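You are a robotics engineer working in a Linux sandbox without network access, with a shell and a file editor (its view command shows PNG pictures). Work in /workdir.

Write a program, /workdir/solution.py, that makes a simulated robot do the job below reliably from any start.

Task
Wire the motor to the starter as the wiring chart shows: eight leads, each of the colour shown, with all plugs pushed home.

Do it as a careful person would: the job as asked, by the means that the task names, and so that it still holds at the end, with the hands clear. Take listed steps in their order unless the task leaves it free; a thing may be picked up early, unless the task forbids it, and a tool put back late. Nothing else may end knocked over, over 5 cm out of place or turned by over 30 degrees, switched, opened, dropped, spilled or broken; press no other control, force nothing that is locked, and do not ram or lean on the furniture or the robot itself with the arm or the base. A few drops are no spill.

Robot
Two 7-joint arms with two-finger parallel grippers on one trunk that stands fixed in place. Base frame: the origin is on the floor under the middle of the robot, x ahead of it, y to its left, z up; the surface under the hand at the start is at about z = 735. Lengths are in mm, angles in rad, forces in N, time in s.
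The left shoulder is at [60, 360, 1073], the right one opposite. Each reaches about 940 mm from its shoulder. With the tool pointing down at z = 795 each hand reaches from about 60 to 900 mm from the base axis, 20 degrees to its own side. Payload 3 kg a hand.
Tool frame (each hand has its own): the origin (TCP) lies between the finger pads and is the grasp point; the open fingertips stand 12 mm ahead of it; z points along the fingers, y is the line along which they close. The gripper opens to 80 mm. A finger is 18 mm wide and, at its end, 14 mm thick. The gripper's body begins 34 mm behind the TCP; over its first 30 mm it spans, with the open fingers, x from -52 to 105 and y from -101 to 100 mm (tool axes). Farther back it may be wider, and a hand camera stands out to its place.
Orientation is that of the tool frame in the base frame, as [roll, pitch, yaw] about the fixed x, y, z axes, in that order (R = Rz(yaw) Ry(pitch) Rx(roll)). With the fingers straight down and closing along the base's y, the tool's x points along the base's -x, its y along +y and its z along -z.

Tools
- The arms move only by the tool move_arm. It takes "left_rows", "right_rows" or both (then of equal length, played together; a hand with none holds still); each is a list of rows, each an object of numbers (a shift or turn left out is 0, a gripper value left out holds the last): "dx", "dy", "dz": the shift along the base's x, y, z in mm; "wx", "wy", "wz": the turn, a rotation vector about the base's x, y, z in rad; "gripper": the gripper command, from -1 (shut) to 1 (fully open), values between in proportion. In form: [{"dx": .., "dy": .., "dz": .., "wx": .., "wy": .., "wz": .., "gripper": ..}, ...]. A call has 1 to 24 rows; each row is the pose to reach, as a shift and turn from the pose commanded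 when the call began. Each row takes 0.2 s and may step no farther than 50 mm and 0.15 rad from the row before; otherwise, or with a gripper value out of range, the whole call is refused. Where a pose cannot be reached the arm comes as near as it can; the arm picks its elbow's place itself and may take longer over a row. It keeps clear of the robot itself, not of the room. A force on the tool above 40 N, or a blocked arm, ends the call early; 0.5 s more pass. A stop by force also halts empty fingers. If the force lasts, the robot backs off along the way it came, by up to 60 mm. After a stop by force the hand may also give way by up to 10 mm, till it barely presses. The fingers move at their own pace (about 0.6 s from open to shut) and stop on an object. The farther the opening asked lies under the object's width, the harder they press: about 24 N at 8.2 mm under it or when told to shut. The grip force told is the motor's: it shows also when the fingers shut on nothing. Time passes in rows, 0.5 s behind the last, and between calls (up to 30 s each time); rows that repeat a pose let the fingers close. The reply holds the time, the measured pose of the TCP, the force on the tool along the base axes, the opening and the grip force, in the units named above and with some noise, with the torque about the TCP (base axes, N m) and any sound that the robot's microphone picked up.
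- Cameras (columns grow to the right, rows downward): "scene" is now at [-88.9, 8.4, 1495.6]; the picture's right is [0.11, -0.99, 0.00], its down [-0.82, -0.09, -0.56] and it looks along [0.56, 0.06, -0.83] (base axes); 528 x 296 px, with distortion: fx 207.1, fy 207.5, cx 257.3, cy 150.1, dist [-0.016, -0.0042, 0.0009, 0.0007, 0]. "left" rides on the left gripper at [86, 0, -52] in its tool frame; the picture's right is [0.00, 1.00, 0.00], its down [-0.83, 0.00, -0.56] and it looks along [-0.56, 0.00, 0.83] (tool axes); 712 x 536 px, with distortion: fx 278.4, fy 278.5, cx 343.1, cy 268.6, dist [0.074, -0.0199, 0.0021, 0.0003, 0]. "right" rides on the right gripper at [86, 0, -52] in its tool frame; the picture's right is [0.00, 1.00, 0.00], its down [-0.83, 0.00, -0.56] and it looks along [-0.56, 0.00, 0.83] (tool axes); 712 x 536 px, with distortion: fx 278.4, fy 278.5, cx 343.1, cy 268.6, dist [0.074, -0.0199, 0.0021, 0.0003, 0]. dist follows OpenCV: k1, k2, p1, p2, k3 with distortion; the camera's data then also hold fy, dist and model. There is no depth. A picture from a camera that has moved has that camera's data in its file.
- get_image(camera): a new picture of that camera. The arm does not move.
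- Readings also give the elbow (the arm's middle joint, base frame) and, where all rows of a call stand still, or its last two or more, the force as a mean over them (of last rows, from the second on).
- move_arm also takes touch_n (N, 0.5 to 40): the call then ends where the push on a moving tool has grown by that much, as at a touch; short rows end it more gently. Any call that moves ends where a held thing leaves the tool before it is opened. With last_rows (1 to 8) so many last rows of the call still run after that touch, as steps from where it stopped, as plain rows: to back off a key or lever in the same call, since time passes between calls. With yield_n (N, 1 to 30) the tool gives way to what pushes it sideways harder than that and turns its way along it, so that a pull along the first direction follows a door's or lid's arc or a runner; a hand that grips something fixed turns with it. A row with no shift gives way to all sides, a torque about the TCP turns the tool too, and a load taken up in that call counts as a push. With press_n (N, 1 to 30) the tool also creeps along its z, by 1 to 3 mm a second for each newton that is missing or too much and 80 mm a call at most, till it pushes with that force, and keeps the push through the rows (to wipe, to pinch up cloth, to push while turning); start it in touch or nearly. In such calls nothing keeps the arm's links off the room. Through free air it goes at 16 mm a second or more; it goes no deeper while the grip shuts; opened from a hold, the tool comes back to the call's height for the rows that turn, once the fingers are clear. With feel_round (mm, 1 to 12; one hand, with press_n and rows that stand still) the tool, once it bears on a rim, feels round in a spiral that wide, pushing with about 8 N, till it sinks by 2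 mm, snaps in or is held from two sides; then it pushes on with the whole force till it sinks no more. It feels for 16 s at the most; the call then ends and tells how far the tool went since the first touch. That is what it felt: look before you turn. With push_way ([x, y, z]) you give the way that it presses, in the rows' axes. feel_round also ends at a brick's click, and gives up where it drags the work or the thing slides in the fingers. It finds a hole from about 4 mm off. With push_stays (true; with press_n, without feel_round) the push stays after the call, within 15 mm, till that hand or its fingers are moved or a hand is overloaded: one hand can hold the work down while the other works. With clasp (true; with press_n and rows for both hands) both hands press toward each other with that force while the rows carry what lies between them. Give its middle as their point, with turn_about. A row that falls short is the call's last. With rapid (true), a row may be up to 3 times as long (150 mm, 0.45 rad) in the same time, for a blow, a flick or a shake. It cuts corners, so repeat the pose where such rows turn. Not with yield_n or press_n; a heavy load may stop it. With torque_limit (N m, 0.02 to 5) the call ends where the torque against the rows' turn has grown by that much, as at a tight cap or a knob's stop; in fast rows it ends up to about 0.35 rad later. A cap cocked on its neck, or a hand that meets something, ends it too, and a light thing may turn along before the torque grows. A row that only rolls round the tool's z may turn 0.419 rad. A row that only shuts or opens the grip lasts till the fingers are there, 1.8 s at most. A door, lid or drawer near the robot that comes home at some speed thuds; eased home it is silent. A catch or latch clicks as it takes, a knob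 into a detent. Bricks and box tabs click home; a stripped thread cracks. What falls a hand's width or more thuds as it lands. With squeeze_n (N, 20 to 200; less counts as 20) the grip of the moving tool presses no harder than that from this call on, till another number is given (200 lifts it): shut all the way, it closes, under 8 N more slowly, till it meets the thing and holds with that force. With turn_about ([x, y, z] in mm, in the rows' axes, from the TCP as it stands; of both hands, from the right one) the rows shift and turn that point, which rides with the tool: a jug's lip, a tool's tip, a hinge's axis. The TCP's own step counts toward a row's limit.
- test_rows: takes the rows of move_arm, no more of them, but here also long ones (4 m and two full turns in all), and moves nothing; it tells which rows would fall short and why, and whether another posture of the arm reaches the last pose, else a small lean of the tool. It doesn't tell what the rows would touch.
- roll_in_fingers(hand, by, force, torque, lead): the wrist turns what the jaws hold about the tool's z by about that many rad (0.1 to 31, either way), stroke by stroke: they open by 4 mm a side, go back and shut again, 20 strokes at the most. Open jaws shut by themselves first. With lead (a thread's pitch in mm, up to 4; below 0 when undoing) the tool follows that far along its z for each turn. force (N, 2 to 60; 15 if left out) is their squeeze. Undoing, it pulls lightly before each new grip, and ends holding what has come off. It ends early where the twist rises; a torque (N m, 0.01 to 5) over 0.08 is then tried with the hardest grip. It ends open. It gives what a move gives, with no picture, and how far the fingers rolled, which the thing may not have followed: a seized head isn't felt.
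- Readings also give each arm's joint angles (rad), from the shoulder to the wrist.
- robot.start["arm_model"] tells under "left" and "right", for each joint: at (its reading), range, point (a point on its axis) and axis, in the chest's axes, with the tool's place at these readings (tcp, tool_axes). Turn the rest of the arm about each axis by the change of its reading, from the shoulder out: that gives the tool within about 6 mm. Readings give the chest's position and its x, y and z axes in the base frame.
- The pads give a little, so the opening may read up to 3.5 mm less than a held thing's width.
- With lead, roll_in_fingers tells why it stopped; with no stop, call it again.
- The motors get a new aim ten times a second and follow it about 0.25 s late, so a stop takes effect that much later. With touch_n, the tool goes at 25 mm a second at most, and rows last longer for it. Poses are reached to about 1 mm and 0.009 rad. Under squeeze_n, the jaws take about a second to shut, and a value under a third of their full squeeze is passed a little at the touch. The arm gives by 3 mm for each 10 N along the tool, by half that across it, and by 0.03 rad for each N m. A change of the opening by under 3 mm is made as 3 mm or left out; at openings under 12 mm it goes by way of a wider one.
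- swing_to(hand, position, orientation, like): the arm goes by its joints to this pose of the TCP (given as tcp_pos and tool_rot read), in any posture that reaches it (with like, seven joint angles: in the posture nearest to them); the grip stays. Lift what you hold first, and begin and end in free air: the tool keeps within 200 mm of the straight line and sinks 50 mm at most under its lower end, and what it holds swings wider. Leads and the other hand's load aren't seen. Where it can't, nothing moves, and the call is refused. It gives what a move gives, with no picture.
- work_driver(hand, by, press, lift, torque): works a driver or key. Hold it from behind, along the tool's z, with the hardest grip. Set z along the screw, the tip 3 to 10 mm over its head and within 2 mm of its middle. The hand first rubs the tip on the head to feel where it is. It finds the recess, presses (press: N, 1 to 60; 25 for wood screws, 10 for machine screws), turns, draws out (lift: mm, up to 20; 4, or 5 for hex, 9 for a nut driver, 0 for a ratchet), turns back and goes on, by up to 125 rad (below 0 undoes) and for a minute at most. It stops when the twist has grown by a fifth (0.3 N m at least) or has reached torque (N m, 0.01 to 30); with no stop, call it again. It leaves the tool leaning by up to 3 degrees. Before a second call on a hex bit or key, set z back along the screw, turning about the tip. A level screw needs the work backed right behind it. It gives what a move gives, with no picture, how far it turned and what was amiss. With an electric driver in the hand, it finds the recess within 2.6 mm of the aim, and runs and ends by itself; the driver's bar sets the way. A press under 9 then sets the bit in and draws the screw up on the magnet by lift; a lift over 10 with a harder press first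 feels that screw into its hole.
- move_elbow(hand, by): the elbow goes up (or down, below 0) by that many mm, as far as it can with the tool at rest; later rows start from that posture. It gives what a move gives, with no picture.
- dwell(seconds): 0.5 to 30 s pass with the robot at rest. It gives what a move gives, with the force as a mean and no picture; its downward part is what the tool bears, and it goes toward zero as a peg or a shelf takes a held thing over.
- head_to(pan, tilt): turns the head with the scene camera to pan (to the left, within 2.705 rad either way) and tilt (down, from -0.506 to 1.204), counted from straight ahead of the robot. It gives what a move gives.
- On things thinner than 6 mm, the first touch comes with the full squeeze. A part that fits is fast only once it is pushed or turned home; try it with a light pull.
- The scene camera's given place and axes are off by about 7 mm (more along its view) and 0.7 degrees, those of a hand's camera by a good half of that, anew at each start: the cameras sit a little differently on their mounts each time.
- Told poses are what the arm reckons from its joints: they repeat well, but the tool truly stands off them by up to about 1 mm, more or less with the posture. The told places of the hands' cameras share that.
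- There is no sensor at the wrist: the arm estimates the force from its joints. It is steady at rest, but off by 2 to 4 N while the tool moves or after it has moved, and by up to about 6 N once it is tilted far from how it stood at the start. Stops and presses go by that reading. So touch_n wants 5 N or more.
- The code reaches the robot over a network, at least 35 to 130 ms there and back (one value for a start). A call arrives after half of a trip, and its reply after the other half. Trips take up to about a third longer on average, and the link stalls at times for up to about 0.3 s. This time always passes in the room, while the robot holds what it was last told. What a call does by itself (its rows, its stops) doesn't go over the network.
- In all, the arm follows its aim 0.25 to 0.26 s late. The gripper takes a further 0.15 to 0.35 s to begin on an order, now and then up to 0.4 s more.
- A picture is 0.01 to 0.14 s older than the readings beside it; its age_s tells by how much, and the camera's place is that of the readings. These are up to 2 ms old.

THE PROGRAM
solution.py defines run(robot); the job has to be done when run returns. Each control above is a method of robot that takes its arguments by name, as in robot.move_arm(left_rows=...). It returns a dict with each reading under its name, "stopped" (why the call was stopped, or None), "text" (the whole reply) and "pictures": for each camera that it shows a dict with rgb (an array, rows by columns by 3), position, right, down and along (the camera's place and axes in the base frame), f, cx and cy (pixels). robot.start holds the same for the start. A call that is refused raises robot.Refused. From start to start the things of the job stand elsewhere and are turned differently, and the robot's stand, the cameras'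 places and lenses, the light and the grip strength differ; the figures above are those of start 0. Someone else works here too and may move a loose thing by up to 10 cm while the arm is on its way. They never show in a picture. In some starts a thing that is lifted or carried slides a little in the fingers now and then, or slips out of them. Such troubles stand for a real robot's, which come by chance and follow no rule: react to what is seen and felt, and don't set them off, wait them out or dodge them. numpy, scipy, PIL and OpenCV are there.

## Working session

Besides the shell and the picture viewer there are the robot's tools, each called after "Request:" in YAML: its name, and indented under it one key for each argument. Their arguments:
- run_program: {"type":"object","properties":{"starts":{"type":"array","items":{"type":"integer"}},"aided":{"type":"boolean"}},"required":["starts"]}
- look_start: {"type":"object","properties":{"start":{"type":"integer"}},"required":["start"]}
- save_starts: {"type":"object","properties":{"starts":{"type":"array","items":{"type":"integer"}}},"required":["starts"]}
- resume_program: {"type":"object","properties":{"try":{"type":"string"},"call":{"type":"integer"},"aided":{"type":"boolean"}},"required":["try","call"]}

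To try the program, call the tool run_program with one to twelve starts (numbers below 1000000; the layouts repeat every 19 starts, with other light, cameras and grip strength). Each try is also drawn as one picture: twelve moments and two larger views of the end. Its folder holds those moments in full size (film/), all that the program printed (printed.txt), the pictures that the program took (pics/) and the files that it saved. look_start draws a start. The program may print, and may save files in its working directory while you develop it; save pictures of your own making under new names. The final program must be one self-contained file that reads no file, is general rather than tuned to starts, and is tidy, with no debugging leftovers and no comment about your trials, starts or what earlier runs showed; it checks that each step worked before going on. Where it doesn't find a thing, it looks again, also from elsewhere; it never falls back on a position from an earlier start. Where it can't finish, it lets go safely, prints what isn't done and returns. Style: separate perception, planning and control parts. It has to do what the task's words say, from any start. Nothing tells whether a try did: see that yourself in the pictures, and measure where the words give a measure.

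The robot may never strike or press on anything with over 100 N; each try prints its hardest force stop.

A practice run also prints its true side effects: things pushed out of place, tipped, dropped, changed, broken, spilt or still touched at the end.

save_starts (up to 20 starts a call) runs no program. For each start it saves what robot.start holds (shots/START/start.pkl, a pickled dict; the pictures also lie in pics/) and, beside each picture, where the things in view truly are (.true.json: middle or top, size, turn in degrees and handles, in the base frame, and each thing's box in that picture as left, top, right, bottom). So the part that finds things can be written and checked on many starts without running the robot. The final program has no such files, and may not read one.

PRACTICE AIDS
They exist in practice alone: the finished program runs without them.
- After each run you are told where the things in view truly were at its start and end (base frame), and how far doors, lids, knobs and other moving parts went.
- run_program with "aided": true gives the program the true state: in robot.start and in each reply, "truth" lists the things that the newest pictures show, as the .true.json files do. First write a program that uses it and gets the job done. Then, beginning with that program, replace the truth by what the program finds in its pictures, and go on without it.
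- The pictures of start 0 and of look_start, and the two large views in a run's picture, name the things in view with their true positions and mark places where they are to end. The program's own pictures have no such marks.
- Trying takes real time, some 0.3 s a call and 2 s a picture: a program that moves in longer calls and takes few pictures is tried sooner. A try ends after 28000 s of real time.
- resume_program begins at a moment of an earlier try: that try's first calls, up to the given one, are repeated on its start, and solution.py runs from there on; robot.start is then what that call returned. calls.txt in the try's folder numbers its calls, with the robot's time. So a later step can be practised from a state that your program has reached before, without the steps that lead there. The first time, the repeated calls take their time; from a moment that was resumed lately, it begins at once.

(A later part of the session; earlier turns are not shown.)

```bash
cd /workdir && wc -l src/*.py && cat src/00_head.py src/10_view.py
```

```text
   58 src/00_head.py
  307 src/10_view.py
  243 src/20_leads.py
   55 src/30_chart.py
  277 src/40_plan.py
  110 src/50_arm.py
  210 src/60_skills.py
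   32 src/70_rig.py
  221 src/80_job.py
 1513 total
"""Wires a motor to its starter with eight patch leads, as the chart on the wall shows.

Lengths are in mm. Unless a name says otherwise, places are given in the bench frame: its origin
lies on the table under the middle of the row of sockets, x runs into the sockets, y to the left
and z up. The leads therefore lie at negative x.
"""
from contextlib import suppress
from dataclasses import dataclass, field, replace
from itertools import permutations, product

import cv2
import numpy as np
from scipy import ndimage
from scipy.optimize import least_squares, linear_sum_assignment
from scipy.spatial.transform import Rotation

# ----------------------------------------------------------------------------- the equipment

TABLE_HEIGHT = 735.0
SOCKET_HEIGHT = 34.0
SOCKET_Y = np.array([232.0 - 30 * i for i in range(8)] + [-22.0 - 30 * i for i in range(8)])
SOCKETS = np.stack([np.zeros(16), SOCKET_Y, np.full(16, SOCKET_HEIGHT)], axis=1)
BOXES = (list(range(8)), list(range(8, 16)))        # the sockets of the motor and of the starter
RING_RADIUS, RING_WINDOW = 6.5, 8.5
LABELS = SOCKETS + [0.0, 0.0, 16.7]
LABEL_SIZE = np.array([28.0, 16.8])
CHART_DEPTH = 85.0                  # the chart hangs about this far behind the sockets

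COLOURS = ("red", "yellow", "blue", "green", "white")
PLUG_RADIUS = 6.0
BODY_FRONT, BODY_REAR, BOOT_END, PIN_TIP = 14.2, -14.3, -24.5, 28.0     # along a plug, from its middle
CABLE_LENGTH = 370.0
HOME_DEPTH = PIN_TIP - BODY_FRONT
SNUG, HOME_TOLERANCE = 0.6, 1.2     # a plug that stands out more is pressed in again; is not home

FINGER_LENGTH = 12.0                # from the TCP to the fingertips
HAND_OUTLINE = np.array([(x, side * y, z) for side in (1, -1)      # the lowest corners of the gripper's body
                         for x, y, z in ((52, 45, 43), (31, 101, 34), (-115, 45, 34))])

X, Y, Z = np.eye(3)


def unit(v):
    return v / np.maximum(np.linalg.norm(v, axis=-1, keepdims=True), 1e-9)


def heading(yaw, pitch=0.0):
    """Unit vector that is turned by yaw to the left of x and raised by pitch."""
    return np.array([np.cos(yaw) * np.cos(pitch), np.sin(yaw) * np.cos(pitch), np.sin(pitch)])


def wrap(angle):
    return (angle + np.pi) % (2 * np.pi) - np.pi


def hand_axes(yaw=0.0, pitch=0.0, roll=0.0):
    """A hand's turn from fingers down and camera behind; it then holds a plug along heading(yaw, pitch)."""
    return Rotation.from_euler("ZYX", [yaw, -pitch, roll])
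# ----------------------------------------------------------------------------- perception: cameras

@dataclass
class Calibration:
    """How one arm sees the world: its camera's mounting error and where it finds the bench."""
    mount: np.ndarray = field(default_factory=lambda: np.zeros(6))
    bench: np.ndarray = field(default_factory=lambda: np.array([0.0, 0.0, TABLE_HEIGHT, 0.0]))
    gains: np.ndarray = field(default_factory=lambda: np.ones(3))

    @property
    def turn(self):
        return Rotation.from_rotvec([0, 0, self.bench[3]])

    def to_bench(self, point):
        return self.turn.apply(np.asarray(point, float) - self.bench[:3], inverse=True)

    def to_base(self, point):
        return self.turn.apply(np.asarray(point, float)) + self.bench[:3]


class View:
    """A picture with its camera placed in the bench frame."""

    def __init__(self, picture, calibration):
        told = np.array([picture["right"], picture["down"], picture["along"]], float)
        axes = Rotation.from_rotvec(calibration.mount[3:]).as_matrix().T @ told
        self.axes = axes @ calibration.turn.as_matrix()
        self.origin = calibration.to_bench(picture["position"] + calibration.mount[:3] @ told)
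        self.focal = np.array([picture["f"], picture.get("fy", picture["f"])], float)
        self.centre = np.array([picture["cx"], picture["cy"]], float)
        self.distortion = np.asarray(picture.get("dist", np.zeros(5)), float)
        self.picture = picture
        self.gains = calibration.gains
        self._layers = {}

    def project(self, points):
        """Pixel places of points; those out of the lens's field land far outside the picture."""
        q = (np.asarray(points) - self.origin) @ self.axes.T
        depth = np.maximum(q[..., 2], 1e-3)
        x, y = q[..., 0] / depth, q[..., 1] / depth
        r2 = np.minimum(x * x + y * y, 3.5)
        k1, k2, p1, p2, k3 = self.distortion
        radial = 1 + r2 * (k1 + r2 * (k2 + r2 * k3))
        x, y = np.clip(x, -3, 3), np.clip(y, -3, 3)
        u = x * radial + 2 * p1 * x * y + p2 * (r2 + 2 * x * x)
        v = y * radial + p1 * (r2 + 2 * y * y) + 2 * p2 * x * y
        return np.stack([u, v], axis=-1) * self.focal + self.centre

    def shows(self, points, margin=3):
        pixels = self.project(points)
        size = np.array(self.picture["rgb"].shape[1::-1])
        return np.all((pixels > margin) & (pixels < size - 1 - margin), axis=-1)

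    def shows_past_fingers(self, points):
        """Whether points lie in that part of the picture which the fingers never cover."""
        return self.shows(points) & (self.project(points)[..., 1] < self.centre[1] + 0.28 * self.focal[1])

    def layer(self, name):
        """The white-balanced picture ("rgb"), its brightness ("grey", "light") or one colour's strength."""
        if name not in self._layers:
            if name == "rgb":
                made = self.picture["rgb"].astype(np.float32) * self.gains.astype(np.float32)
            elif name == "grey":
                made = self.layer("rgb").mean(axis=2)
            elif name == "light":
                made = 6.0 * np.log(brightest(self.layer("rgb")) + 15)
            else:
                made = colour_strength(self.layer("rgb"), name)
            self._layers[name] = made
        return self._layers[name]

    def dim_to(self, other, name):
        """Lowers a layer to its values in another picture, so that what rides with the camera stands out."""
        self._layers[name] = np.minimum(self.layer(name), other.layer(name))

    def sample(self, name, pixels):
        return interpolate(self.layer(name), pixels, borderMode=cv2.BORDER_REPLICATE)

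    def rectify(self, name, corner, right, down, size, step):
        """The layer as it lies on a plane, from corner on over size (width, height)."""
        return self.sample(name, self.project(plane_grid(corner, right, down, size, step)))


def interpolate(image, pixels, **border):
    """The image's values at pixel places (column, row) of any shape."""
    grid = np.asarray(pixels, np.float32).reshape(-1, pixels.shape[-2], 2)
    values = cv2.remap(image.astype(np.float32, copy=False), grid, None, cv2.INTER_LINEAR, **border)
    return values.reshape(pixels.shape[:-1] + image.shape[2:])


def brightest(rgb):
    return np.maximum(np.maximum(rgb[..., 0], rgb[..., 1]), rgb[..., 2])


def dimmest(rgb):
    return np.minimum(np.minimum(rgb[..., 0], rgb[..., 1]), rgb[..., 2])


def colour_excess(rgb, colour):
    """How much more of a lead's colour a pixel has than grey; for white, how much light of all kinds."""
    red, green, blue = np.moveaxis(rgb, -1, 0)
    if colour == "red":
        return 1.6 * (red - 1.25 * green)
    if colour == "yellow":
        return 2.0 * (np.minimum(red, green) - blue)
    if colour == "blue":
        return 2.0 * (blue - np.maximum(red, green))
    if colour == "green":
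        return 2.4 * (green - np.maximum(red, blue))
    return dimmest(rgb)


def colour_strength(rgb, colour):
    """A measure that is about 1 higher on a lead of this colour than on the table, in any light."""
    if colour == "white":
        return 3.0 * np.log(dimmest(rgb) + 15)
    return np.maximum(colour_excess(rgb, colour), 0) / (brightest(rgb) + 20)


def plane_grid(corner, right, down, size, step):
    across, along = (np.arange(0, length + step / 2, step, dtype=np.float32) for length in size)
    return corner + across[None, :, None] * right + along[:, None, None] * down


def best_match(picture, template, least, mask=None):
    """The (column, row) at which the template fits into the picture, or None if it fits nowhere."""
    match = np.nan_to_num(cv2.matchTemplate(picture, template, cv2.TM_CCOEFF_NORMED, mask=mask), posinf=0, neginf=0)
    _, top, _, (column, row) = cv2.minMaxLoc(match)
    if top < least or not (0 < row < match.shape[0] - 1 and 0 < column < match.shape[1] - 1):
        return None
    before, _, after = np.array([match[row, column - 1:column + 2], match[row - 1:row + 2, column]]).T
    return [column, row] + 0.5 * (before - after) / np.minimum(before - 2 * top + after, -1e-9)


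# ----------------------------------------------------------------------------- perception: sockets

def ring_template(step):
    """A socket's black ring on the light front, and the mask that leaves out its hole."""
    offsets = np.arange(-RING_WINDOW, RING_WINDOW + step / 2, step)
    radius = np.hypot(*np.meshgrid(offsets, offsets)).astype(np.float32)
    return np.clip(radius - RING_RADIUS + 0.5, 0, 1), ((radius > 3.8) & (radius < RING_WINDOW)).astype(np.float32)


def find_socket_rows(view):
    """For motor and starter, the rough frame (x, y, z, yaw) in which it stands as in SOCKETS; else None."""
    template, _ = ring_template(1.0)
    places = np.array([[(x, y, SOCKET_HEIGHT) for y in range(700, -500, -1)] for x in range(350, 950, 2)])
    size = (places.shape[1] - 1 + 2 * RING_WINDOW, 2 * RING_WINDOW)
    strips = (view.rectify("grey", first + RING_WINDOW * (Y + Z), -Y, -Z, size, 1.0) for first in places[:, 0])
    likeness = np.vstack([cv2.matchTemplate(strip, template, cv2.TM_CCOEFF_NORMED) for strip in strips])
    rings = cv2.dilate(np.maximum(likeness - 0.4, 0) * view.shows(places), np.ones((1, 3)))
    yaws = np.radians(np.arange(-30, 31))
    totals = np.array([sum(np.roll(rings, (round(y * np.sin(yaw) / 2), round(y * np.cos(yaw))), axis=(0, 1))
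                           for y in SOCKET_Y[:8] - SOCKET_Y[:8].mean()) for yaw in yaws])
    rows = []
    for _ in range(2):
        turn, row, column = np.unravel_index(totals.argmax(), totals.shape)
        if totals[turn, row, column] < 2.5:
            return None
        rows.append((column, places[row, column], yaws[turn]))
        totals[:, :, max(column - 220, 0):column + 220] = 0
    return [np.append(middle - hand_axes(yaw).apply(SOCKETS[sockets].mean(axis=0)), yaw)
            for sockets, (_, middle, yaw) in zip(BOXES, sorted(rows, key=lambda found: found[0]))]


def bench_frame(frames):
    """One frame for boxes that stand out of line: as the squarer one is turned, as deep as the rear one."""
    frames = np.array(frames)
    yaw = min(frames[:, 3], key=abs)
    middle = frames[:, :3].mean(axis=0)
    return np.append(middle + np.max((frames[:, :3] - middle) @ heading(yaw)) * heading(yaw), yaw)


def measure_ring(view, socket, reach):
    """Where on the front plane the socket's black ring is seen, or None if it is hidden."""
    step, span = 0.25, RING_WINDOW + reach
    if not view.shows(SOCKETS[socket], margin=15):
        return None
    template, mask = ring_template(step)
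    patch = view.rectify("grey", SOCKETS[socket] + span * (Y + Z), -Y, -Z, (2 * span, 2 * span), step)
    found = best_match(patch, template, 0.86, mask)
    return None if found is None else SOCKETS[socket] - (found * step - reach) @ [Y, Z]


def calibrate(pictures, frames, own):
    """Fits the camera's mounting and both boxes' frames to the rings in pictures of one box, the own one.

    Gives the calibration in that box's frame, or None if the fit is bad.
    """
    def unpack(p):
        return [Calibration(p[:6], np.array([x, y, p[6], yaw])) for x, y, yaw in p[7:].reshape(2, 3)]

    guess = np.concatenate([np.zeros(6), [TABLE_HEIGHT], np.array(frames)[:, [0, 1, 3]].ravel()])
    spread = np.array([6.0, 6, 6, 0.015, 0.015, 0.015, 3, 50, 50, 0.1, 50, 50, 0.1])
    fitted = guess
    for reach in (13, 8, 4):
        seen = []
        for picture, box in product(pictures, range(2)):
            view = View(picture, unpack(fitted)[box])
            rings = {s: ring for s in BOXES[box] if (ring := measure_ring(view, s, reach)) is not None}
            if rings:
                seen.append((picture, box, list(rings), view.project(np.array(list(rings.values())))))

        def misfit(p):
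            errors = [(View(picture, unpack(p)[box]).project(SOCKETS[sockets]) - pixels).ravel()
                      for picture, box, sockets, pixels in seen]
            return np.concatenate([0.3 * (p - guess) / spread] + errors)

        result = least_squares(misfit, fitted, loss="soft_l1", f_scale=0.4, x_scale=spread)
        fitted = result.x
    found = [socket for _, _, sockets, _ in seen for socket in sockets]
    close = np.sum(np.abs(result.fun[len(guess):]) < 1.0) / 2
    note("rings", len(found), close, np.abs(result.fun).max())  #DEV
    good = close > max(0.9 * len(found), 4 * len(pictures)) and set(found) >= set(BOXES[own])
    return unpack(fitted)[own] if good else None


def white_balance(view, sockets):
    """Channel gains that make a box's light grey front neutral."""
    front = view.rectify("rgb", SOCKETS[sockets[0]] - 12 * Z, -Y, -Z, (210, 12), 2.0) / view.gains
    colour = np.median(front.reshape(-1, 3), axis=0)
    return colour.mean() / colour


class Box:
    """A terminal box. It stands loose and may slide or be moved, so it is followed by its labels."""
    FINE, COARSE = 0.4, 1.5         # the grain of the pictures of one label and of the whole row

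    def __init__(self, sockets, view):
        """The view is given in the frame in which the box stands as in SOCKETS."""
        self.sockets = sockets
        self.middle = SOCKETS[sockets].mean(axis=0)
        self.pose = np.zeros(3)
        self.lost = False
        self.labels = [self.label(view, socket) for socket in sockets]
        self.lettering = self.label_row(view, self.pose, 0.0)

    @property
    def yaw(self):
        return self.pose[2]

    def place(self, points, pose=None):
        """Where points of the box, given as if it stood as in SOCKETS, are now."""
        x, y, yaw = self.pose if pose is None else pose
        return self.middle + [x, y, 0] + Rotation.from_rotvec(yaw * Z).apply(points - self.middle)

    def put(self, middle, yaw):
        self.pose, self.lost = np.append((middle - self.middle)[:2], yaw), False

    def label(self, view, socket, margin=0.0):
        size = LABEL_SIZE + 2 * margin
        corner = self.place(LABELS[socket] + size / 2 @ [Y, Z])
        return view.rectify("grey", corner, heading(self.yaw - np.pi / 2), -Z, size, self.FINE)

    def label_row(self, view, pose, margin):
        size = LABEL_SIZE + [np.ptp(SOCKET_Y[self.sockets]) + 2 * margin, 0]
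        corner = self.place(LABELS[self.sockets].mean(axis=0) + size / 2 @ [Y, Z], pose)
        return view.rectify("grey", corner, heading(pose[2] - np.pi / 2), -Z, size, self.COARSE)

    def follow(self, view):
        """Takes the box's pose from a close picture; tells whether enough labels were found for that."""
        for reach in (14.0, 2.8):
            sockets, pixels = [], []
            for socket, label in zip(self.sockets, self.labels):
                found = best_match(self.label(view, socket, reach), label, 0.87)
                if found is not None and view.shows(self.place(LABELS[socket]), margin=20):
                    sockets.append(socket)
                    pixels.append(view.project(self.place(LABELS[socket] - (found * self.FINE - reach) @ [Y, Z])))
            if len(sockets) < 3:
                return False

            def misfit(pose):
                return np.append(view.project(self.place(LABELS[sockets], pose)) - pixels, 10 * (pose[2] - self.yaw))

            self.pose = least_squares(misfit, self.pose, loss="soft_l1", f_scale=0.4, x_scale=[1, 1, 0.01]).x
        return True

    def search(self, view):
        """Looks for the whole row of labels in a wide picture, after the box has been moved far."""
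        margin, matches = 130, []
        for x, yaw in product(np.arange(-120, 30, 2.5), np.radians(np.arange(-30, 31, 2))):
            row = self.label_row(view, (x, 0.0, yaw), margin)
            match = cv2.matchTemplate(row, self.lettering, cv2.TM_CCOEFF_NORMED)[0]
            matches.append((match.max(), x, yaw, margin - match.argmax() * self.COARSE))
        score, x, yaw, across = max(matches)
        note("search", score, x, np.degrees(yaw), across)  #DEV
        if score > 0.6:
            self.put(self.middle + x * X + across * heading(yaw + np.pi / 2), yaw)


@dataclass
class Panel:
    """The two terminal boxes as they now stand."""
    motor: Box
    starter: Box

    def box_of(self, socket):
        return self.motor if socket in self.motor.sockets else self.starter

    @property
    def sockets(self):
        return np.vstack([box.place(SOCKETS[box.sockets]) for box in (self.motor, self.starter)])

    def distance(self, points):
        """How far points lie before the boxes' fronts."""
        x, y, _ = self.sockets[::-1].T
        return np.interp(points[..., 1], y, x) - points[..., 0]
```

```bash
cd /workdir && cat src/20_leads.py
```

```text
# ----------------------------------------------------------------------------- perception: leads

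@dataclass(eq=False)
class Plug:
    colour: str
    middle: np.ndarray
    yaw: float
    pitch: float = 0.0
    score: float = 1.0
    socket: int = None

    def at(self, along):
        return self.middle + along * heading(self.yaw, self.pitch)

    def moved(self, turn, shift):
        """The same plug after a turn about the origin and a shift."""
        x, y, z = turn.apply(heading(self.yaw, self.pitch))
        return Plug(self.colour, turn.apply(self.middle) + shift, np.arctan2(y, x), np.arcsin(z), self.score)


@dataclass(eq=False)
class Lead:
    """A cable's course on the table with its loose plugs; covered is the length under other leads."""
    colour: str
    plugs: list
    course: np.ndarray
    covered: float


class TableMap:
    """The strength of each lead colour over a part of the table, as seen from above."""
    STEP = 1.5

    def __init__(self, views, panel, x_range, y_range):
        self.corner = np.array([x_range[1], y_range[1], 5.0])
        self.grid = plane_grid(self.corner, -Y, -X, (y_range[1] - y_range[0], x_range[1] - x_range[0]), self.STEP)
        self.open = panel.distance(self.grid) > 6
        strengths, distances = zip(*map(self.measure, views))
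        nearest = np.argmin(distances, axis=0)
        self.seen = np.isfinite(np.min(distances, axis=0))
        self.strength = {c: np.choose(nearest, [s[c] for s in strengths]) for c in COLOURS}
        self.anywhere = {c: np.max([s[c] for s in strengths], axis=0) for c in COLOURS}
        self.taken = np.max(list(self.strength.values()), axis=0)

    def measure(self, view):
        """Each colour's strength against its surroundings, and how far from the camera it was seen."""
        seen = view.shows_past_fingers(self.grid) & self.open
        rgb = view.sample("rgb", view.project(self.grid))
        ground = cv2.medianBlur(np.clip(rgb, 0, 255).astype(np.uint8), 35).astype(np.float32)
        strength = {}
        for colour in COLOURS:
            behind = cv2.dilate(ground, np.ones((15, 15))) if colour == "white" else ground
            excess = np.maximum(colour_excess(rgb, colour) - colour_excess(behind, colour), 0)
            share = np.minimum(1.4 * excess / (cv2.dilate(excess, np.ones((5, 5))) + 1), 1)
            contrast = colour_strength(rgb, colour) - colour_strength(behind, colour)
            strength[colour] = np.clip(contrast, 0, 1) * share * seen
        strength["white"] *= np.clip(2 - 5.7 * (brightest(rgb) - dimmest(rgb)) / (brightest(rgb) + 20), 0, 1)
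        return strength, np.where(seen, np.linalg.norm(self.grid - view.origin, axis=2), np.inf)

    def sample(self, layer, points, outside=0.0):
        cells = (self.corner[:2] - np.asarray(points)[..., :2]) / self.STEP
        return interpolate(layer, cells[..., ::-1], borderValue=outside)


@dataclass
class TableTop:
    """Where the table's front, left and right edges are."""
    front: float
    left: float
    right: float

    def bears(self, points, margin=0.0):
        x, y = points[..., 0], points[..., 1]
        return (x > self.front + margin) & (y < self.left - margin) & (y > self.right + margin)


def find_table_top(views):
    """Finds the edges as the first sharp drop in brightness on the way out from the sockets."""
    def edge(start, outward, sideways, length):
        grid = plane_grid(start, outward, sideways, (length, 150), 2.0)
        view = min(views, key=lambda v: np.linalg.norm(v.origin - grid.mean(axis=(0, 1))))
        profile = np.median(np.log(view.sample("grey", view.project(grid)) + 10), axis=0)
        profile = ndimage.median_filter(profile, 21, mode="nearest")
        drop = profile[:-4] - profile[4:]
        return start + outward * 2.0 * (np.argmax(drop > 0.5 * drop.max()) + 3)

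    return TableTop(np.median([edge(np.array([-150.0, y, 0]), -X, Y, 230)[0] for y in (-500, -220, 70, 350)]),
                    edge(np.array([-200.0, 420, 0]), Y, X, 300)[1], edge(np.array([-200.0, -420, 0]), -Y, X, 300)[1])


def patch(alongs, acrosses):
    """Points (along, across) on both sides of a plug's axis."""
    return np.array([(a, side * c) for a in alongs for c in acrosses for side in (1, -1)], np.float32)


def laid_out(points, middles, yaw):
    """Where points given as (along, across) lie for plugs with these middles."""
    return np.asarray(middles)[..., None, :2] + points @ np.array([heading(yaw)[:2], heading(yaw + np.pi / 2)[:2]])


PLUG_PATTERN = ((1.0, patch(range(-11, 12, 4), (1.5, 4))),       # the body
                (0.3, patch((-16, -21, -27, -34), (0.7,))),      # boot and cable
                (-0.5, patch(range(-10, 14, 6), (9.5,))),        # free room beside the body,
                (-0.3, patch((19, 24), (1.5, 4.5))),             # ahead of it
                (-0.3, patch((-22, -28, -34), (6,))))            # and beside the boot


def find_plugs(table, top, colour, most):
    """The best matches, at most so many, for a loose plug of this colour."""
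    strength = table.strength[colour]
    bulk = cv2.blur(strength, (7, 7)).ravel()
    likely = np.flatnonzero((bulk > 0.42) & top.bears(table.grid, -5).ravel())
    places = table.grid.reshape(-1, 3)[likely[np.argsort(-bulk[likely])[:2000]]]
    if not len(places):
        return []
    yaws = np.radians(np.arange(-180, 180, 7.5))
    scores = np.array([sum(weight * table.sample(strength, laid_out(points, places, yaw)).mean(axis=1)
                           for weight, points in PLUG_PATTERN) for yaw in yaws])
    best, turn = scores.max(axis=0), scores.argmax(axis=0)
    plugs = []
    while len(plugs) < most and best.max() > 0.6:
        k = best.argmax()
        plugs.append(Plug(colour, np.append(places[k, :2], PLUG_RADIUS), yaws[turn[k]], score=best[k]))
        for along in (-22, -11, 0, 11):
            best[np.linalg.norm(places - plugs[-1].at(along), axis=1) < 9] = 0
    return plugs


PLUG_OUTLINE = np.array(                                          # along, radius, angle from the side
    [(s, PLUG_RADIUS, a) for s in np.linspace(-11, 11, 7) for a in (0, 180)]
    + [(s, r, a) for s, r in ((-18.6, 4.0), (-21, 3.6), (-23.4, 3.2)) for a in (0, 180)]
    + [(BODY_FRONT, PLUG_RADIUS, a) for a in range(30, 151, 15)]
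    + [(BODY_REAR, PLUG_RADIUS, a) for a in (-20, -32, -44, -136, -148, -160)])
PLUG_RIM = np.array([(BODY_REAR + 0.3, PLUG_RADIUS, a) for a in range(40, 141, 10)])
OUTLINE_BIAS = {"yellow": -0.35, "white": 0.85}                   # how much farther out a seated plug looks


def edge_contrast(view, layer, outline, poses, margin):
    """How well the outlines of plugs at poses (x, y, z, yaw, pitch), seen from behind, lie on edges."""
    axes = heading(poses[:, 3], poses[:, 4]).T
    sides = unit(np.cross(axes, view.origin - poses[:, :3]))
    along, radius, angle = outline.T[:, :, None]
    outward = np.cos(np.radians(angle)) * sides[:, None] + np.sin(np.radians(angle)) * np.cross(sides, axes)[:, None]
    middles = poses[:, None, :3] + along * axes[:, None]
    inner, outer = (view.sample(layer, view.project(middles + (radius + k) * outward)) for k in (-margin, margin))
    return np.tanh((inner - outer) / 0.6).mean(axis=1)


def fit_plug(views, guess, spread, rim_weight=0.0):
    """Refines a plug's pose on its outline; spread (x, y, z, yaw, pitch) tells how far it may be off."""
    generator = np.random.default_rng(0)
    prior = np.append(guess.middle, [guess.yaw, guess.pitch])
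    elite = prior + spread * generator.standard_normal((400, 5))
    for margin in (2.0, 1.6, 1.2, 0.9, 0.7, 0.6, 0.6, 0.6, 0.6):
        deviations = elite - elite.mean(axis=0)
        poses = elite.mean(axis=0) + 1.3 * generator.standard_normal((500, len(elite))) @ deviations / len(elite) ** 0.5
        contrast = np.mean([edge_contrast(view, guess.colour, PLUG_OUTLINE, poses, margin) for view in views], axis=0)
        if rim_weight:
            contrast += rim_weight * edge_contrast(views[0], "light", PLUG_RIM, poses, margin)
        elite = poses[np.argsort(0.01 * np.sum(((poses - prior) / spread) ** 2, axis=1) - contrast)[:40]]
    pose = elite.mean(axis=0)
    return Plug(guess.colour, pose[:3], pose[3], pose[4], score=contrast.max())


def fit_held_plug(view, earlier, guess):
    """A held plug's pose, seen before two backgrounds; it sits as gripped unless it has clearly slid or tipped."""
    for layer in (guess.colour, "light"):
        view.dim_to(earlier, layer)
    slid = max((fit_plug([view], replace(guess, pitch=guess.pitch + tip), np.array([3, 2, 2, 0.015, 0.08]), 0.3)
                for tip in (-0.1, 0.0, 0.1)), key=lambda plug: plug.score)
    if abs(slid.pitch - guess.pitch) > 0.045 or np.ptp(view.project([guess.middle, slid.middle])[:, 1]) > 4:
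        return slid
    return fit_plug([view], guess, np.array([1, 2, 0.7, 0.015, 0.02]), 0.3)


def fit_lying_plug(views, guess):
    """A loose plug's pose; it counts as lying flat unless the pictures clearly show otherwise."""
    raised = fit_plug(views, guess, np.array([4, 3, 2.5, 0.1, 0.1]))
    if raised.middle[2] > PLUG_RADIUS + 1.6 or abs(raised.pitch) > 0.05:
        return raised
    flat = Plug(guess.colour, np.append(raised.middle[:2], PLUG_RADIUS), raised.yaw)
    return fit_plug(views, flat, np.array([2, 2, 1e-3, 0.05, 1e-4]))


def fit_seated_plug(view, colour, box, socket):
    """The plug in a socket and how far it stands out from home, or None if none is seen there."""
    home = Plug(colour, box.place(SOCKETS[socket] - BODY_FRONT * X), box.yaw)
    plug = fit_plug([view], replace(home, middle=home.at(-2)), np.array([4, 0.5, 0.3, 0.015, 0.015]))
    out = (home.middle - plug.middle) @ heading(box.yaw) - OUTLINE_BIAS.get(colour, 0.0)
    note("seated", socket, show(plug), "out", out)  #DEV
    return (plug, out) if plug.score > (0.65 if colour == "white" else 0.45) else None


def trace_cable(table, plug):
    """Follows the cable from a plug's boot over its length, by a beam search that shuns sharp bends."""
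    step, width = 4.0, 250
    own = np.maximum(table.strength[plug.colour], 0.75 * table.anywhere[plug.colour])
    reward = np.where(table.seen, np.maximum(own, 0.3 * table.taken), 0.3).astype(np.float32)
    bends = np.radians([0, 4, -4, 9, -9, 16, -16, 26, -26])
    yaws, scores = plug.yaw + np.pi + np.radians([-8.0, 0, 8]), np.zeros(3)
    courses = np.tile(plug.at(BOOT_END)[:2], (3, 1, 1))
    for _ in range(int((CABLE_LENGTH - 10) / step)):
        turned = (yaws[:, None] + bends).ravel()
        points = np.repeat(courses[:, -1], len(bends), axis=0) + step * np.stack([np.cos(turned), np.sin(turned)], 1)
        totals = (scores[:, None] - 3.0 * bends ** 2).ravel() + table.sample(reward, points, outside=0.3)
        order = np.argsort(-totals)
        cells = np.round(np.column_stack([points / 1.5, turned / 0.12])[order]) @ [1e7, 1e3, 1]
        kept = order[np.sort(np.unique(cells, return_index=True)[1])[:width]]
        courses = np.concatenate([courses[kept // len(bends)], points[kept, None]], axis=1)
        yaws, scores = turned[kept], totals[kept]
    return courses[0]


def covered_length(table, colour, course):
    """How much of a cable lies under leads of other colours."""
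    parts = np.linspace(0, 1, 4, endpoint=False)[:, None]
    steps = np.diff(course, axis=0)
    points = (course[:-1, None] + parts * steps[:, None]).reshape(-1, 2)
    normals = np.repeat(unit(steps) @ [[0, 1], [-1, 0]], len(parts), axis=0)
    own = np.max([table.sample(table.strength[colour], points + k * normals) for k in (-1.5, 0, 1.5)], axis=0)
    others = np.max([table.sample(table.strength[c], points) for c in COLOURS if c != colour], axis=0)
    return float(np.sum((others > own + 0.2) & (own < 0.4)))


def find_leads(table, top, colour, loose, outlets):
    """The loose and half-wired leads of a colour, given how many plugs are loose and where the others are."""
    def seated(plug):
        return any(plug.middle[0] > x - 60 and abs(plug.middle[1] - y) < 25 for x, y, _ in outlets)

    plugs = [plug for plug in find_plugs(table, top, colour, loose + len(outlets)) if not seated(plug)][:loose]
    courses = {plug: trace_cable(table, plug) for plug in plugs}

    def miss(a, b):
        tail = np.array([b.at(along)[:2] for along in np.arange(-70, 0, 4.0)])
        return np.linalg.norm(tail - courses[a][-1], axis=1).min()

    groups = []
    for a, b in sorted(permutations(plugs, 2), key=lambda pair: miss(*pair) + 0.2 * miss(*pair[::-1])):
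        if miss(a, b) < 25 and a in plugs and b in plugs:
            groups.append([a, b])
            plugs = [plug for plug in plugs if plug not in (a, b)]
    return [Lead(colour, group, courses[group[0]], covered_length(table, colour, courses[group[0]]))
            for group in groups + [[plug] for plug in plugs]]
```

```bash
cd /workdir && cat src/30_chart.py src/40_plan.py src/50_arm.py
```

```text
# ----------------------------------------------------------------------------- perception: the chart

@dataclass(frozen=True)
class Wire:
    """One row of the chart: a lead's colour and the numbers of its two sockets."""
    colour: str
    motor: int
    starter: int


def ink(grey):
    """How much darker each pixel is than the ground that it is printed on."""
    return 1 - grey / (cv2.morphologyEx(grey, cv2.MORPH_CLOSE, np.ones((21, 21))) + 1)


def word_shape(darkness):
    """A word cut to its extent and brought to a standard size, as a unit vector."""
    rows, columns = np.nonzero(darkness > 0.55 * darkness.max())
    word = darkness[rows.min():rows.max() + 1, columns.min():columns.max() + 1]
    word = cv2.GaussianBlur(cv2.resize(word, (36, 20), interpolation=cv2.INTER_AREA), (0, 0), 1.0)
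    return unit((word - word.mean()).ravel())


def name_sockets(words, box):
    """The socket whose label each word is, or None unless all of them match well."""
    likeness = np.array([word_shape(word) for word in words]) @ np.array([word_shape(ink(l)) for l in box.labels]).T
    rows, columns = linear_sum_assignment(-likeness)
    note("likeness", likeness[rows, columns].round(2).tolist(), np.sort(likeness, axis=1)[:, -2].round(2).tolist())  #DEV
    return [box.sockets[k] for k in columns] if likeness[rows, columns].min() > 0.65 else None


def lead_colour(rgb):
    strengths = {colour: colour_strength(rgb, colour) for colour in COLOURS if colour != "white"}
    return max(strengths, key=strengths.get) if max(strengths.values()) > 0.35 else "white"


def read_chart(view, motor, starter):
    """The wires that the chart lists, or None. Each row has a coloured bar between two sockets' names."""
    rgb = view.rectify("rgb", np.array([CHART_DEPTH, 300, 400]), -Y, -Z, (600, 310), 0.5)
    painted = np.max([colour_strength(rgb, colour) for colour in COLOURS if colour != "white"], axis=0) > 0.4
    bars = np.flatnonzero(painted.mean(axis=0) > 0.15)
    if len(bars) < 200 or bars[0] < 150 or bars[-1] > rgb.shape[1] - 150:
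        return None
    darkness = ink(rgb.mean(axis=2))
    left, right = darkness[:, bars[0] - 150:bars[0] - 16], darkness[:, bars[-1] + 16:bars[-1] + 150]
    lines = [line for line, in ndimage.find_objects(ndimage.label(left.max(axis=1) > 0.35)[0])]
    rows = [slice(max(line.start - 6, 0), line.stop + 6) for line in lines if 24 < line.stop - line.start < 56]
    rows = rows[-len(motor.sockets):]
    if len(rows) != len(motor.sockets):
        return None
    ends = name_sockets([left[row] for row in rows], motor), name_sockets([right[row] for row in rows], starter)
    if None in ends:
        return None
    colours = [lead_colour(np.median(rgb[row, bars[0] + 10:bars[0] + 60][12:-12], axis=(0, 1))) for row in rows]
    return [Wire(*row) for row in zip(colours, *ends)]
# ----------------------------------------------------------------------------- planning

HANG_HEIGHT = 450.0                 # a lead held by one end at this height hangs free of the table
MOST_NOD = 0.13                     # bent forward farther than this, the gripper would touch the boxes
MOST_LEAN = 0.28                    # and leaning back farther than this, the fingertips would
FINGER_ROOM = patch(np.arange(-10, 11, 2.0), np.arange(10.5, 26, 1.5))


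@dataclass(eq=False)
class Reach:
    """Where an arm gets to with its fingers down, or tilted so that its wrist is nearer to the shoulder."""
    side: int
    shoulder: np.ndarray
    HAND_LENGTH, NEAREST, FARTHEST = 230.0, 272.0, 798.0
    TILTS = np.radians(np.arange(0, 41, 5))

    def wrist(self, point, tilt=0.0):
        """The wrist's place as seen from the shoulder."""
        offset = point - self.shoulder
        return offset + self.HAND_LENGTH * (np.cos(tilt) * Z - np.sin(tilt) * unit(offset * (X + Y)))

    def strain(self, point, yaw=0.0, tilt=0.0):
        """0 for a pose well within reach, growing toward the limits, infinite beyond them."""
        wrist = self.wrist(point, tilt)
        distance, bearing = np.linalg.norm(wrist), np.arctan2(wrist[1], wrist[0])
        across_chest = -self.side * bearing > np.radians(65 if wrist[2] > 100 else 55)
        if not self.NEAREST < distance < self.FARTHEST or across_chest or abs(yaw - bearing) > np.radians(143):
            return np.inf
        return max(0.0, (distance - 640) / 160, (315 - distance) / 45) + tilt

    def least_tilt(self, point):
        distances = np.linalg.norm(self.wrist(point, self.TILTS[:, None]), axis=1)
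        return self.TILTS[min(np.sum(distances > self.FARTHEST - 20), len(self.TILTS) - 1)]

    def route_strain(self, route):
        """The strain of a route through the air that ends with the fingers down."""
        return max(self.strain(route[-1]), *(self.strain(point, tilt=self.least_tilt(point)) for point in route))

    def pose_at(self, point):
        return point, Rotation.from_rotvec(self.least_tilt(point) * unit(np.cross(point - self.shoulder, Z)))

    def within(self, point):
        """The place nearest to a point, and at its height, that the arm gets to with its fingers down."""
        wrist = self.wrist(point)
        limits = np.sqrt(np.maximum(np.array([self.NEAREST + 8, self.FARTHEST]) ** 2 - wrist[2] ** 2, 0))
        out = np.linalg.norm(wrist[:2])
        return point + wrist * (X + Y) * (np.clip(out, *limits) / out - 1)


@dataclass
class Grip:
    """Where the fingers close, and how the hand is turned and leans back."""
    place: np.ndarray
    yaw: float
    lean: float = 0.0
    cost: float = 0.0

    @property
    def axes(self):
        return hand_axes(self.yaw, self.lean)

    def clears(self, panel):
        return panel.distance(self.place + self.axes.apply(HAND_OUTLINE)).min() > 1.5


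@dataclass
class Step:
    """A hand takes a plug (with none: a cable) to a socket or, with no socket, to a spot on the table.

    With a route, it lifts the whole lead up to far_end and lays it down along that route on its way.
    """
    cost: float
    side: int
    plug: Plug
    grip: Grip
    socket: int = None
    route: list = field(default_factory=list)
    far_end: np.ndarray = None


GRIP_CHOICES = sorted((0.1 * (back - 3) + 2 * abs(turn) + 2 * lean, back, turn, lean) for back in range(3, 10)
                      for turn in np.radians(np.arange(-26, 27, 2)) for lean in np.radians([0, 8]))


def plan_grip(plug, reach, panel):
    """The grip nearest to a plug's middle and direction that the arm can take, or None."""
    for cost, back, turn, lean in GRIP_CHOICES:
        grip = Grip(plug.at(-back), wrap(plug.yaw + turn), lean)
        grip.cost = cost + reach.strain(grip.place, grip.yaw)
        if np.isfinite(grip.cost) and grip.clears(panel):
            return grip
    return None


def holding_pose(held, tip, yaw):
    """The hand's pose that holds a plug level, in this direction, with its pin's tip at this place."""
    axes = hand_axes(yaw) * hand_axes(held.yaw, min(held.pitch, MOST_NOD)).inv()
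    return tip - axes.apply(held.at(PIN_TIP)), axes


def crowding(table, grip):
    """The share of the fingers' room that other things take up."""
    return float(np.mean(table.sample(table.taken, laid_out(FINGER_ROOM, grip.place, grip.yaw)) > 0.5))


def clearest_entry(table, plug, grip):
    """The shift along the cable to where the fingers have most room to come down behind a plug."""
    return min((-back * heading(plug.yaw) for back in (20, 30, 40, 50)),
               key=lambda shift: crowding(table, replace(grip, place=grip.place + shift)))


def handedness(lead, plug):
    """1 if the cable curves off to the plug's right, so that it is the lead's left plug; else -1."""
    return 1 if (lead.course.mean(axis=0) - plug.middle[:2]) @ heading(plug.yaw + np.pi / 2)[:2] < 0 else -1


def far_end(lead, grip):
    return max(lead.course[[0, -1]], key=lambda end: np.linalg.norm(end - grip.place[:2]))


def landing(socket):
    """Where a half-wired lead's other plug is laid: before its socket, beyond the loops of wired leads."""
    return np.array([-200.0, 0.85 * socket[1], 0.0])


def wiring_route(socket, other):
    """Brings the held plug to its socket and leaves the hanging one at the other socket's landing."""
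    (x, y, _), way = socket, np.sign(other[1] - socket[1])
    return [np.array(p) for p in ((-152.0, y + way * 205, HANG_HEIGHT), (-152, y + way * 195, 385),
                                  (-155, y + way * 60, 250), (x - 80, y, 140))]


def parking_route(panel, y, hand, distance=85.0):
    """Lays the lead out as a U that opens toward the wall, with the held plug this far before the boxes."""
    front = panel.distance(y * Y)
    return [np.array(p) + front * X for p in ((-30, y - hand * 72, HANG_HEIGHT), (-35, y - hand * 72, 385),
                                              (-150, y - hand * 50, 230), (-125, y, 110), (-distance, y, 40))]


def lies_before(lead, left, right):
    """Whether a lead lies where the loop between two sockets will come."""
    y = np.append(lead.course[:, 1], [plug.middle[1] for plug in lead.plugs])
    return np.any((y < left[1] + 40) & (y > right[1] - 40))


def cheapest(steps):
    return min((step for step in steps if np.isfinite(step.cost)), key=lambda step: step.cost, default=None)


class Planner:
    """Chooses the next step from what lies on the table.

    A wired lead loops over the table in front of its sockets, so leads that lie there are first
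    put aside. Leads are taken from the top, and each is finished before the next is begun.
    """

    def __init__(self, wires, reaches, panel, top):
        self.wires, self.reaches, self.panel, self.top = wires, reaches, panel, top
        self.colours = {socket: wire.colour for wire in wires for socket in (wire.motor, wire.starter)}
        self.plugged = set()
        self.failures = []

    def open_sockets(self, wire):
        return [socket for socket in (wire.motor, wire.starter) if socket not in self.plugged]

    def leads_on(self, table):
        """The leads on the table that still have a loose plug."""
        leads = []
        for colour in COLOURS:
            sockets = {socket for socket, wanted in self.colours.items() if wanted == colour}
            outlets = self.panel.sockets[list(sockets & self.plugged)]
            leads += find_leads(table, self.top, colour, len(sockets - self.plugged), outlets)
        return leads

    def seated_plug(self, socket):
        box = self.panel.box_of(socket)
        return Plug(self.colours[socket], box.place(SOCKETS[socket] - BODY_FRONT * X), box.yaw, socket=socket)

    def nearest_side(self, socket):
        return min(self.reaches, key=lambda reach: np.linalg.norm(reach.wrist(self.panel.sockets[socket]))).side

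    def reseating_step(self, socket):
        """The step that pulls a plug out and pushes it in again."""
        grip = Grip(landing(self.panel.sockets[socket]), 0.0)
        return Step(0.0, self.nearest_side(socket), self.seated_plug(socket), grip, socket)

    def grip_cost(self, table, lead, grip, side):
        failed = sum(4 if step.side == side else 2.5 for step in self.failures
                     if np.linalg.norm(step.grip.place - grip.place) < 20)
        return grip.cost + min(30 * crowding(table, grip), 2.0) + failed + 8 * (lead.covered > 1) + 0.05 * lead.covered

    def plug_grips(self, table, lead):
        for plug in lead.plugs:
            for reach in self.reaches:
                if grip := plan_grip(plug, reach, self.panel):
                    doubt = 3 * max(0.0, 1 - plug.score)
                    yield self.grip_cost(table, lead, grip, reach.side) + doubt, plug, grip, reach

    def finishing_steps(self, table, leads, wire):
        """Steps that plug in the second end of a half-wired lead."""
        socket, = self.open_sockets(wire)
        target, outlet = self.panel.sockets[[socket, wire.motor + wire.starter - socket]] - 20 * X
        for lead in leads:
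            if lead.colour == wire.colour and len(lead.plugs) == 1 \
                    and np.linalg.norm(lead.course[40:] - outlet[:2], axis=1).min() < 45:
                for cost, plug, grip, reach in self.plug_grips(table, replace(lead, covered=0.0)):
                    yield Step(cost + reach.strain(target), reach.side, plug, grip, socket)

    def relaying_steps(self, wire):
        """Steps that pull out a half-wired lead's first plug and lay the lead anew."""
        empty, = self.open_sockets(wire)
        plug = self.seated_plug(wire.motor + wire.starter - empty)
        for reach in self.reaches:
            for first, second in ((plug.socket, empty), (empty, plug.socket)):
                ends = self.panel.sockets[[first, second]]
                cost = 8 + reach.strain(plug.middle) + self.wiring_strain(reach, *ends) + 0.5 * (second == empty)
                yield Step(cost, reach.side, plug, Grip(plug.middle, plug.yaw), first, wiring_route(*ends),
                           landing(self.panel.sockets[empty]))

    def wiring_strain(self, reach, socket, other):
        """How hard it is for one arm to begin a wire at this socket, and for either to finish it."""
        finish = min(max(r.strain(landing(other)), r.strain(other - 15 * X)) for r in self.reaches)
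        return reach.route_strain(wiring_route(socket, other) + [socket - 15 * X]) + min(finish, 3.0)

    def starting_steps(self, table, lead, wire):
        for cost, plug, grip, reach in self.plug_grips(table, lead):
            for first, second, hand in ((wire.motor, wire.starter, 1), (wire.starter, wire.motor, -1)):
                ends = self.panel.sockets[[first, second]]
                total = cost + self.wiring_strain(reach, *ends) + 1.5 * (hand != handedness(lead, plug))
                yield Step(total, reach.side, plug, grip, first, wiring_route(*ends), far_end(lead, grip))

    def parking_steps(self, table, lead, others):
        for cost, plug, grip, reach in self.plug_grips(table, lead):
            hand = handedness(lead, plug)
            edge = self.top.left if reach.side > 0 else -self.top.right
            for middle in reach.side * np.arange(edge - (85 if hand == reach.side else 115), 325, -10):
                route = parking_route(self.panel, middle + 36 * hand, hand)
                overlap = sum(np.mean(np.abs(other.course[:, 1] - middle) < 65)
                              * (4 if other.colour == lead.colour else 1) for other in others)
                room = min(30 * crowding(table, Grip(route[-1], 0.0)), 2.0)
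                total = cost + reach.route_strain(route) + overlap + room - abs(middle) / 1000
                yield Step(total, reach.side, plug, grip, None, route, far_end(lead, grip))

    def freeing_steps(self, table, lead):
        """Steps that take a lead by its cable and lay it aside, for when its plugs cannot be had."""
        for k in range(2, 60, 2):
            x, y = lead.course[k - 2] - lead.course[k + 2]
            grip = Grip(np.append(lead.course[k], 4.0), np.arctan2(y, x), cost=12 + 0.1 * k)
            if grip.clears(self.panel) and self.top.bears(grip.place, 10):
                for reach in self.reaches:
                    cost = self.grip_cost(table, lead, grip, reach.side) + reach.strain(grip.place, grip.yaw)
                    route = parking_route(self.panel, reach.side * 450.0, reach.side, 140.0)
                    yield Step(cost, reach.side, None, grip, None, route, far_end(lead, grip))

    def clearing_step(self, table, lead, leads):
        others = [other for other in leads if other is not lead]
        return cheapest([*self.parking_steps(table, lead, others), *self.freeing_steps(table, lead)])

    def next_step(self, table, last_resort):
        """The cheapest step that brings the job on, or None. As a last resort, work may be undone."""
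        leads = self.leads_on(table)
        note("SURVEY", sorted(self.plugged), [(l.colour, len(l.plugs), l.covered) for l in leads])  #DEV
        for wire in self.wires:
            if len(self.open_sockets(wire)) == 1:
                steps = list(self.finishing_steps(table, leads, wire))
                return cheapest(steps + list(self.relaying_steps(wire)) if steps or last_resort else steps)
        clearing = {lead: self.clearing_step(table, lead, leads) for lead in leads}
        choices = []
        for wire in filter(self.open_sockets, self.wires):
            ends = self.panel.sockets[[wire.motor, wire.starter]]
            for lead in (lead for lead in leads if lead.colour == wire.colour):
                in_way = [other for other in leads if other is not lead and lies_before(other, *ends)]
                choices += [replace(step, cost=step.cost + 3 + 2 * len(in_way))
                            for step in map(clearing.get, in_way or [lead]) if step and (in_way or not step.plug)]
                if not in_way:
                    choices += self.starting_steps(table, lead, wire)
        return cheapest(choices)
# ----------------------------------------------------------------------------- control: the arms

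REST_POSTURE = [-0.5, -0.6, 0.0, 2.7, 0.0, 1.1, -0.5]       # joint angles with the elbow up


class Arm:
    """One arm, moved in the bench frame."""

    def __init__(self, rig, name):
        self.rig, self.name = rig, name
        self.side = 1 if name == "left" else -1
        self.calibration = Calibration()

    def reading(self, key):
        return self.rig.readings[f"{self.name}_{key}"]

    @property
    def position(self):
        return self.calibration.to_bench(self.reading("tcp_pos"))

    @property
    def axes(self):
        fingers_down = Rotation.from_euler("xyz", [np.pi, 0, np.pi])
        return self.calibration.turn.inv() * Rotation.from_euler("xyz", self.reading("tool_rot")) * fingers_down.inv()

    @property
    def gap(self):
        return self.reading("finger_gap")

    @property
    def force(self):
        return self.calibration.turn.apply(self.reading("ft_force"), inverse=True)

    @property
    def reach(self):
        return Reach(self.side, self.calibration.to_bench([60.0, self.side * 360.0, 1073.0]))

    def picture(self):
        """A picture from the hand's camera, taken once the arm has come to rest."""
        self.rig.readings = self.rig.robot.dwell(seconds=0.5)
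        reply = self.rig.robot.get_image(camera=self.name)
        keep(self, reply)  #DEV
        return reply["pictures"][self.name]

    def view(self):
        return View(self.picture(), self.calibration)

    def rows(self, waypoints, opening=None, step=40.0, sway=1):
        """Rows that lead through the (position, axes) waypoints; None keeps what was before.

        Each row is the mean of sway successive ones: a load that swings with that period stays calm.
        """
        start, start_axes = self.position, self.axes
        here, here_axes = start, start_axes
        path = [np.zeros(6)] * (sway - 1)
        for there, there_axes in waypoints:
            there = here if there is None else np.asarray(there, float)
            there_axes = here_axes if there_axes is None else there_axes
            turn = (there_axes * here_axes.inv()).as_rotvec()
            count = int(np.ceil(max(np.linalg.norm(there - here) / step, np.linalg.norm(turn) / 0.13, 1)))
            for part in np.arange(1, count + 1) / count:
                shift = here + part * (there - here) - start
                turned = Rotation.from_rotvec(part * turn) * here_axes * start_axes.inv()
                path.append(self.calibration.turn.apply([shift, turned.as_rotvec()]).ravel())
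            here, here_axes = there, there_axes
        path += path[-1:] * (sway - 1)
        gripper = {} if opening is None else {"gripper": float(np.clip(opening / 40 - 1, -1, 1))}
        return [dict(zip(("dx", "dy", "dz", "wx", "wy", "wz"), np.mean(path[k:k + sway], axis=0).tolist()), **gripper)
                for k in range(len(path) - sway + 1)]

    def follow(self, waypoints, opening=None, step=40.0, sway=1, rest=0, **options):
        """Moves through the waypoints; tells whether nothing stopped the hand."""
        rows = self.rows(waypoints, opening, step, sway)
        return self.rig.play({self.name: rows + rows[-1:] * rest}, **options)

    def is_at(self, position, axes, slack):
        return (np.linalg.norm(self.position - position) < slack
                and (axes is None or (self.axes * axes.inv()).magnitude() < slack / 130))

    def move(self, position=None, axes=None, **options):
        return self.follow([(position, axes)], **options)

    def settle(self, position, axes, tolerance):
        """Takes out what is left of the error after a move to this pose."""
        for _ in range(3):
            if np.linalg.norm(self.position - position) > tolerance:
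                self.move(position, axes, step=20.0)

    def set_fingers(self, opening):
        return self.move(opening=opening, rest=2)

    def rise(self, height):
        return self.move(np.append(self.position[:2], max(height, self.position[2])))

    def withdraw(self):
        """Takes the hand up and out to its own side."""
        rest = np.array([self.reach.shoulder[0] + 320, self.side * 540.0, 325.0])
        if np.linalg.norm(self.position - rest) > 30:
            self.rise(130)
            self.move(rest, hand_axes())

    def straighten(self):
        """Brings back an elbow that has wandered; a twisted arm moves and feels less truly."""
        if abs(self.reading("joint angles")[2]) > 0.6:
            self.withdraw()
            with suppress(self.rig.robot.Refused):
                self.rig.readings = self.rig.robot.swing_to(
                    hand=self.name, position=list(self.reading("tcp_pos")), orientation=list(self.reading("tool_rot")),
                    like=REST_POSTURE)
            note("swing", self.name, self.reading("joint angles"), self.rig.readings["stopped"], self.rig.readings["time_s"])  #DEV
```

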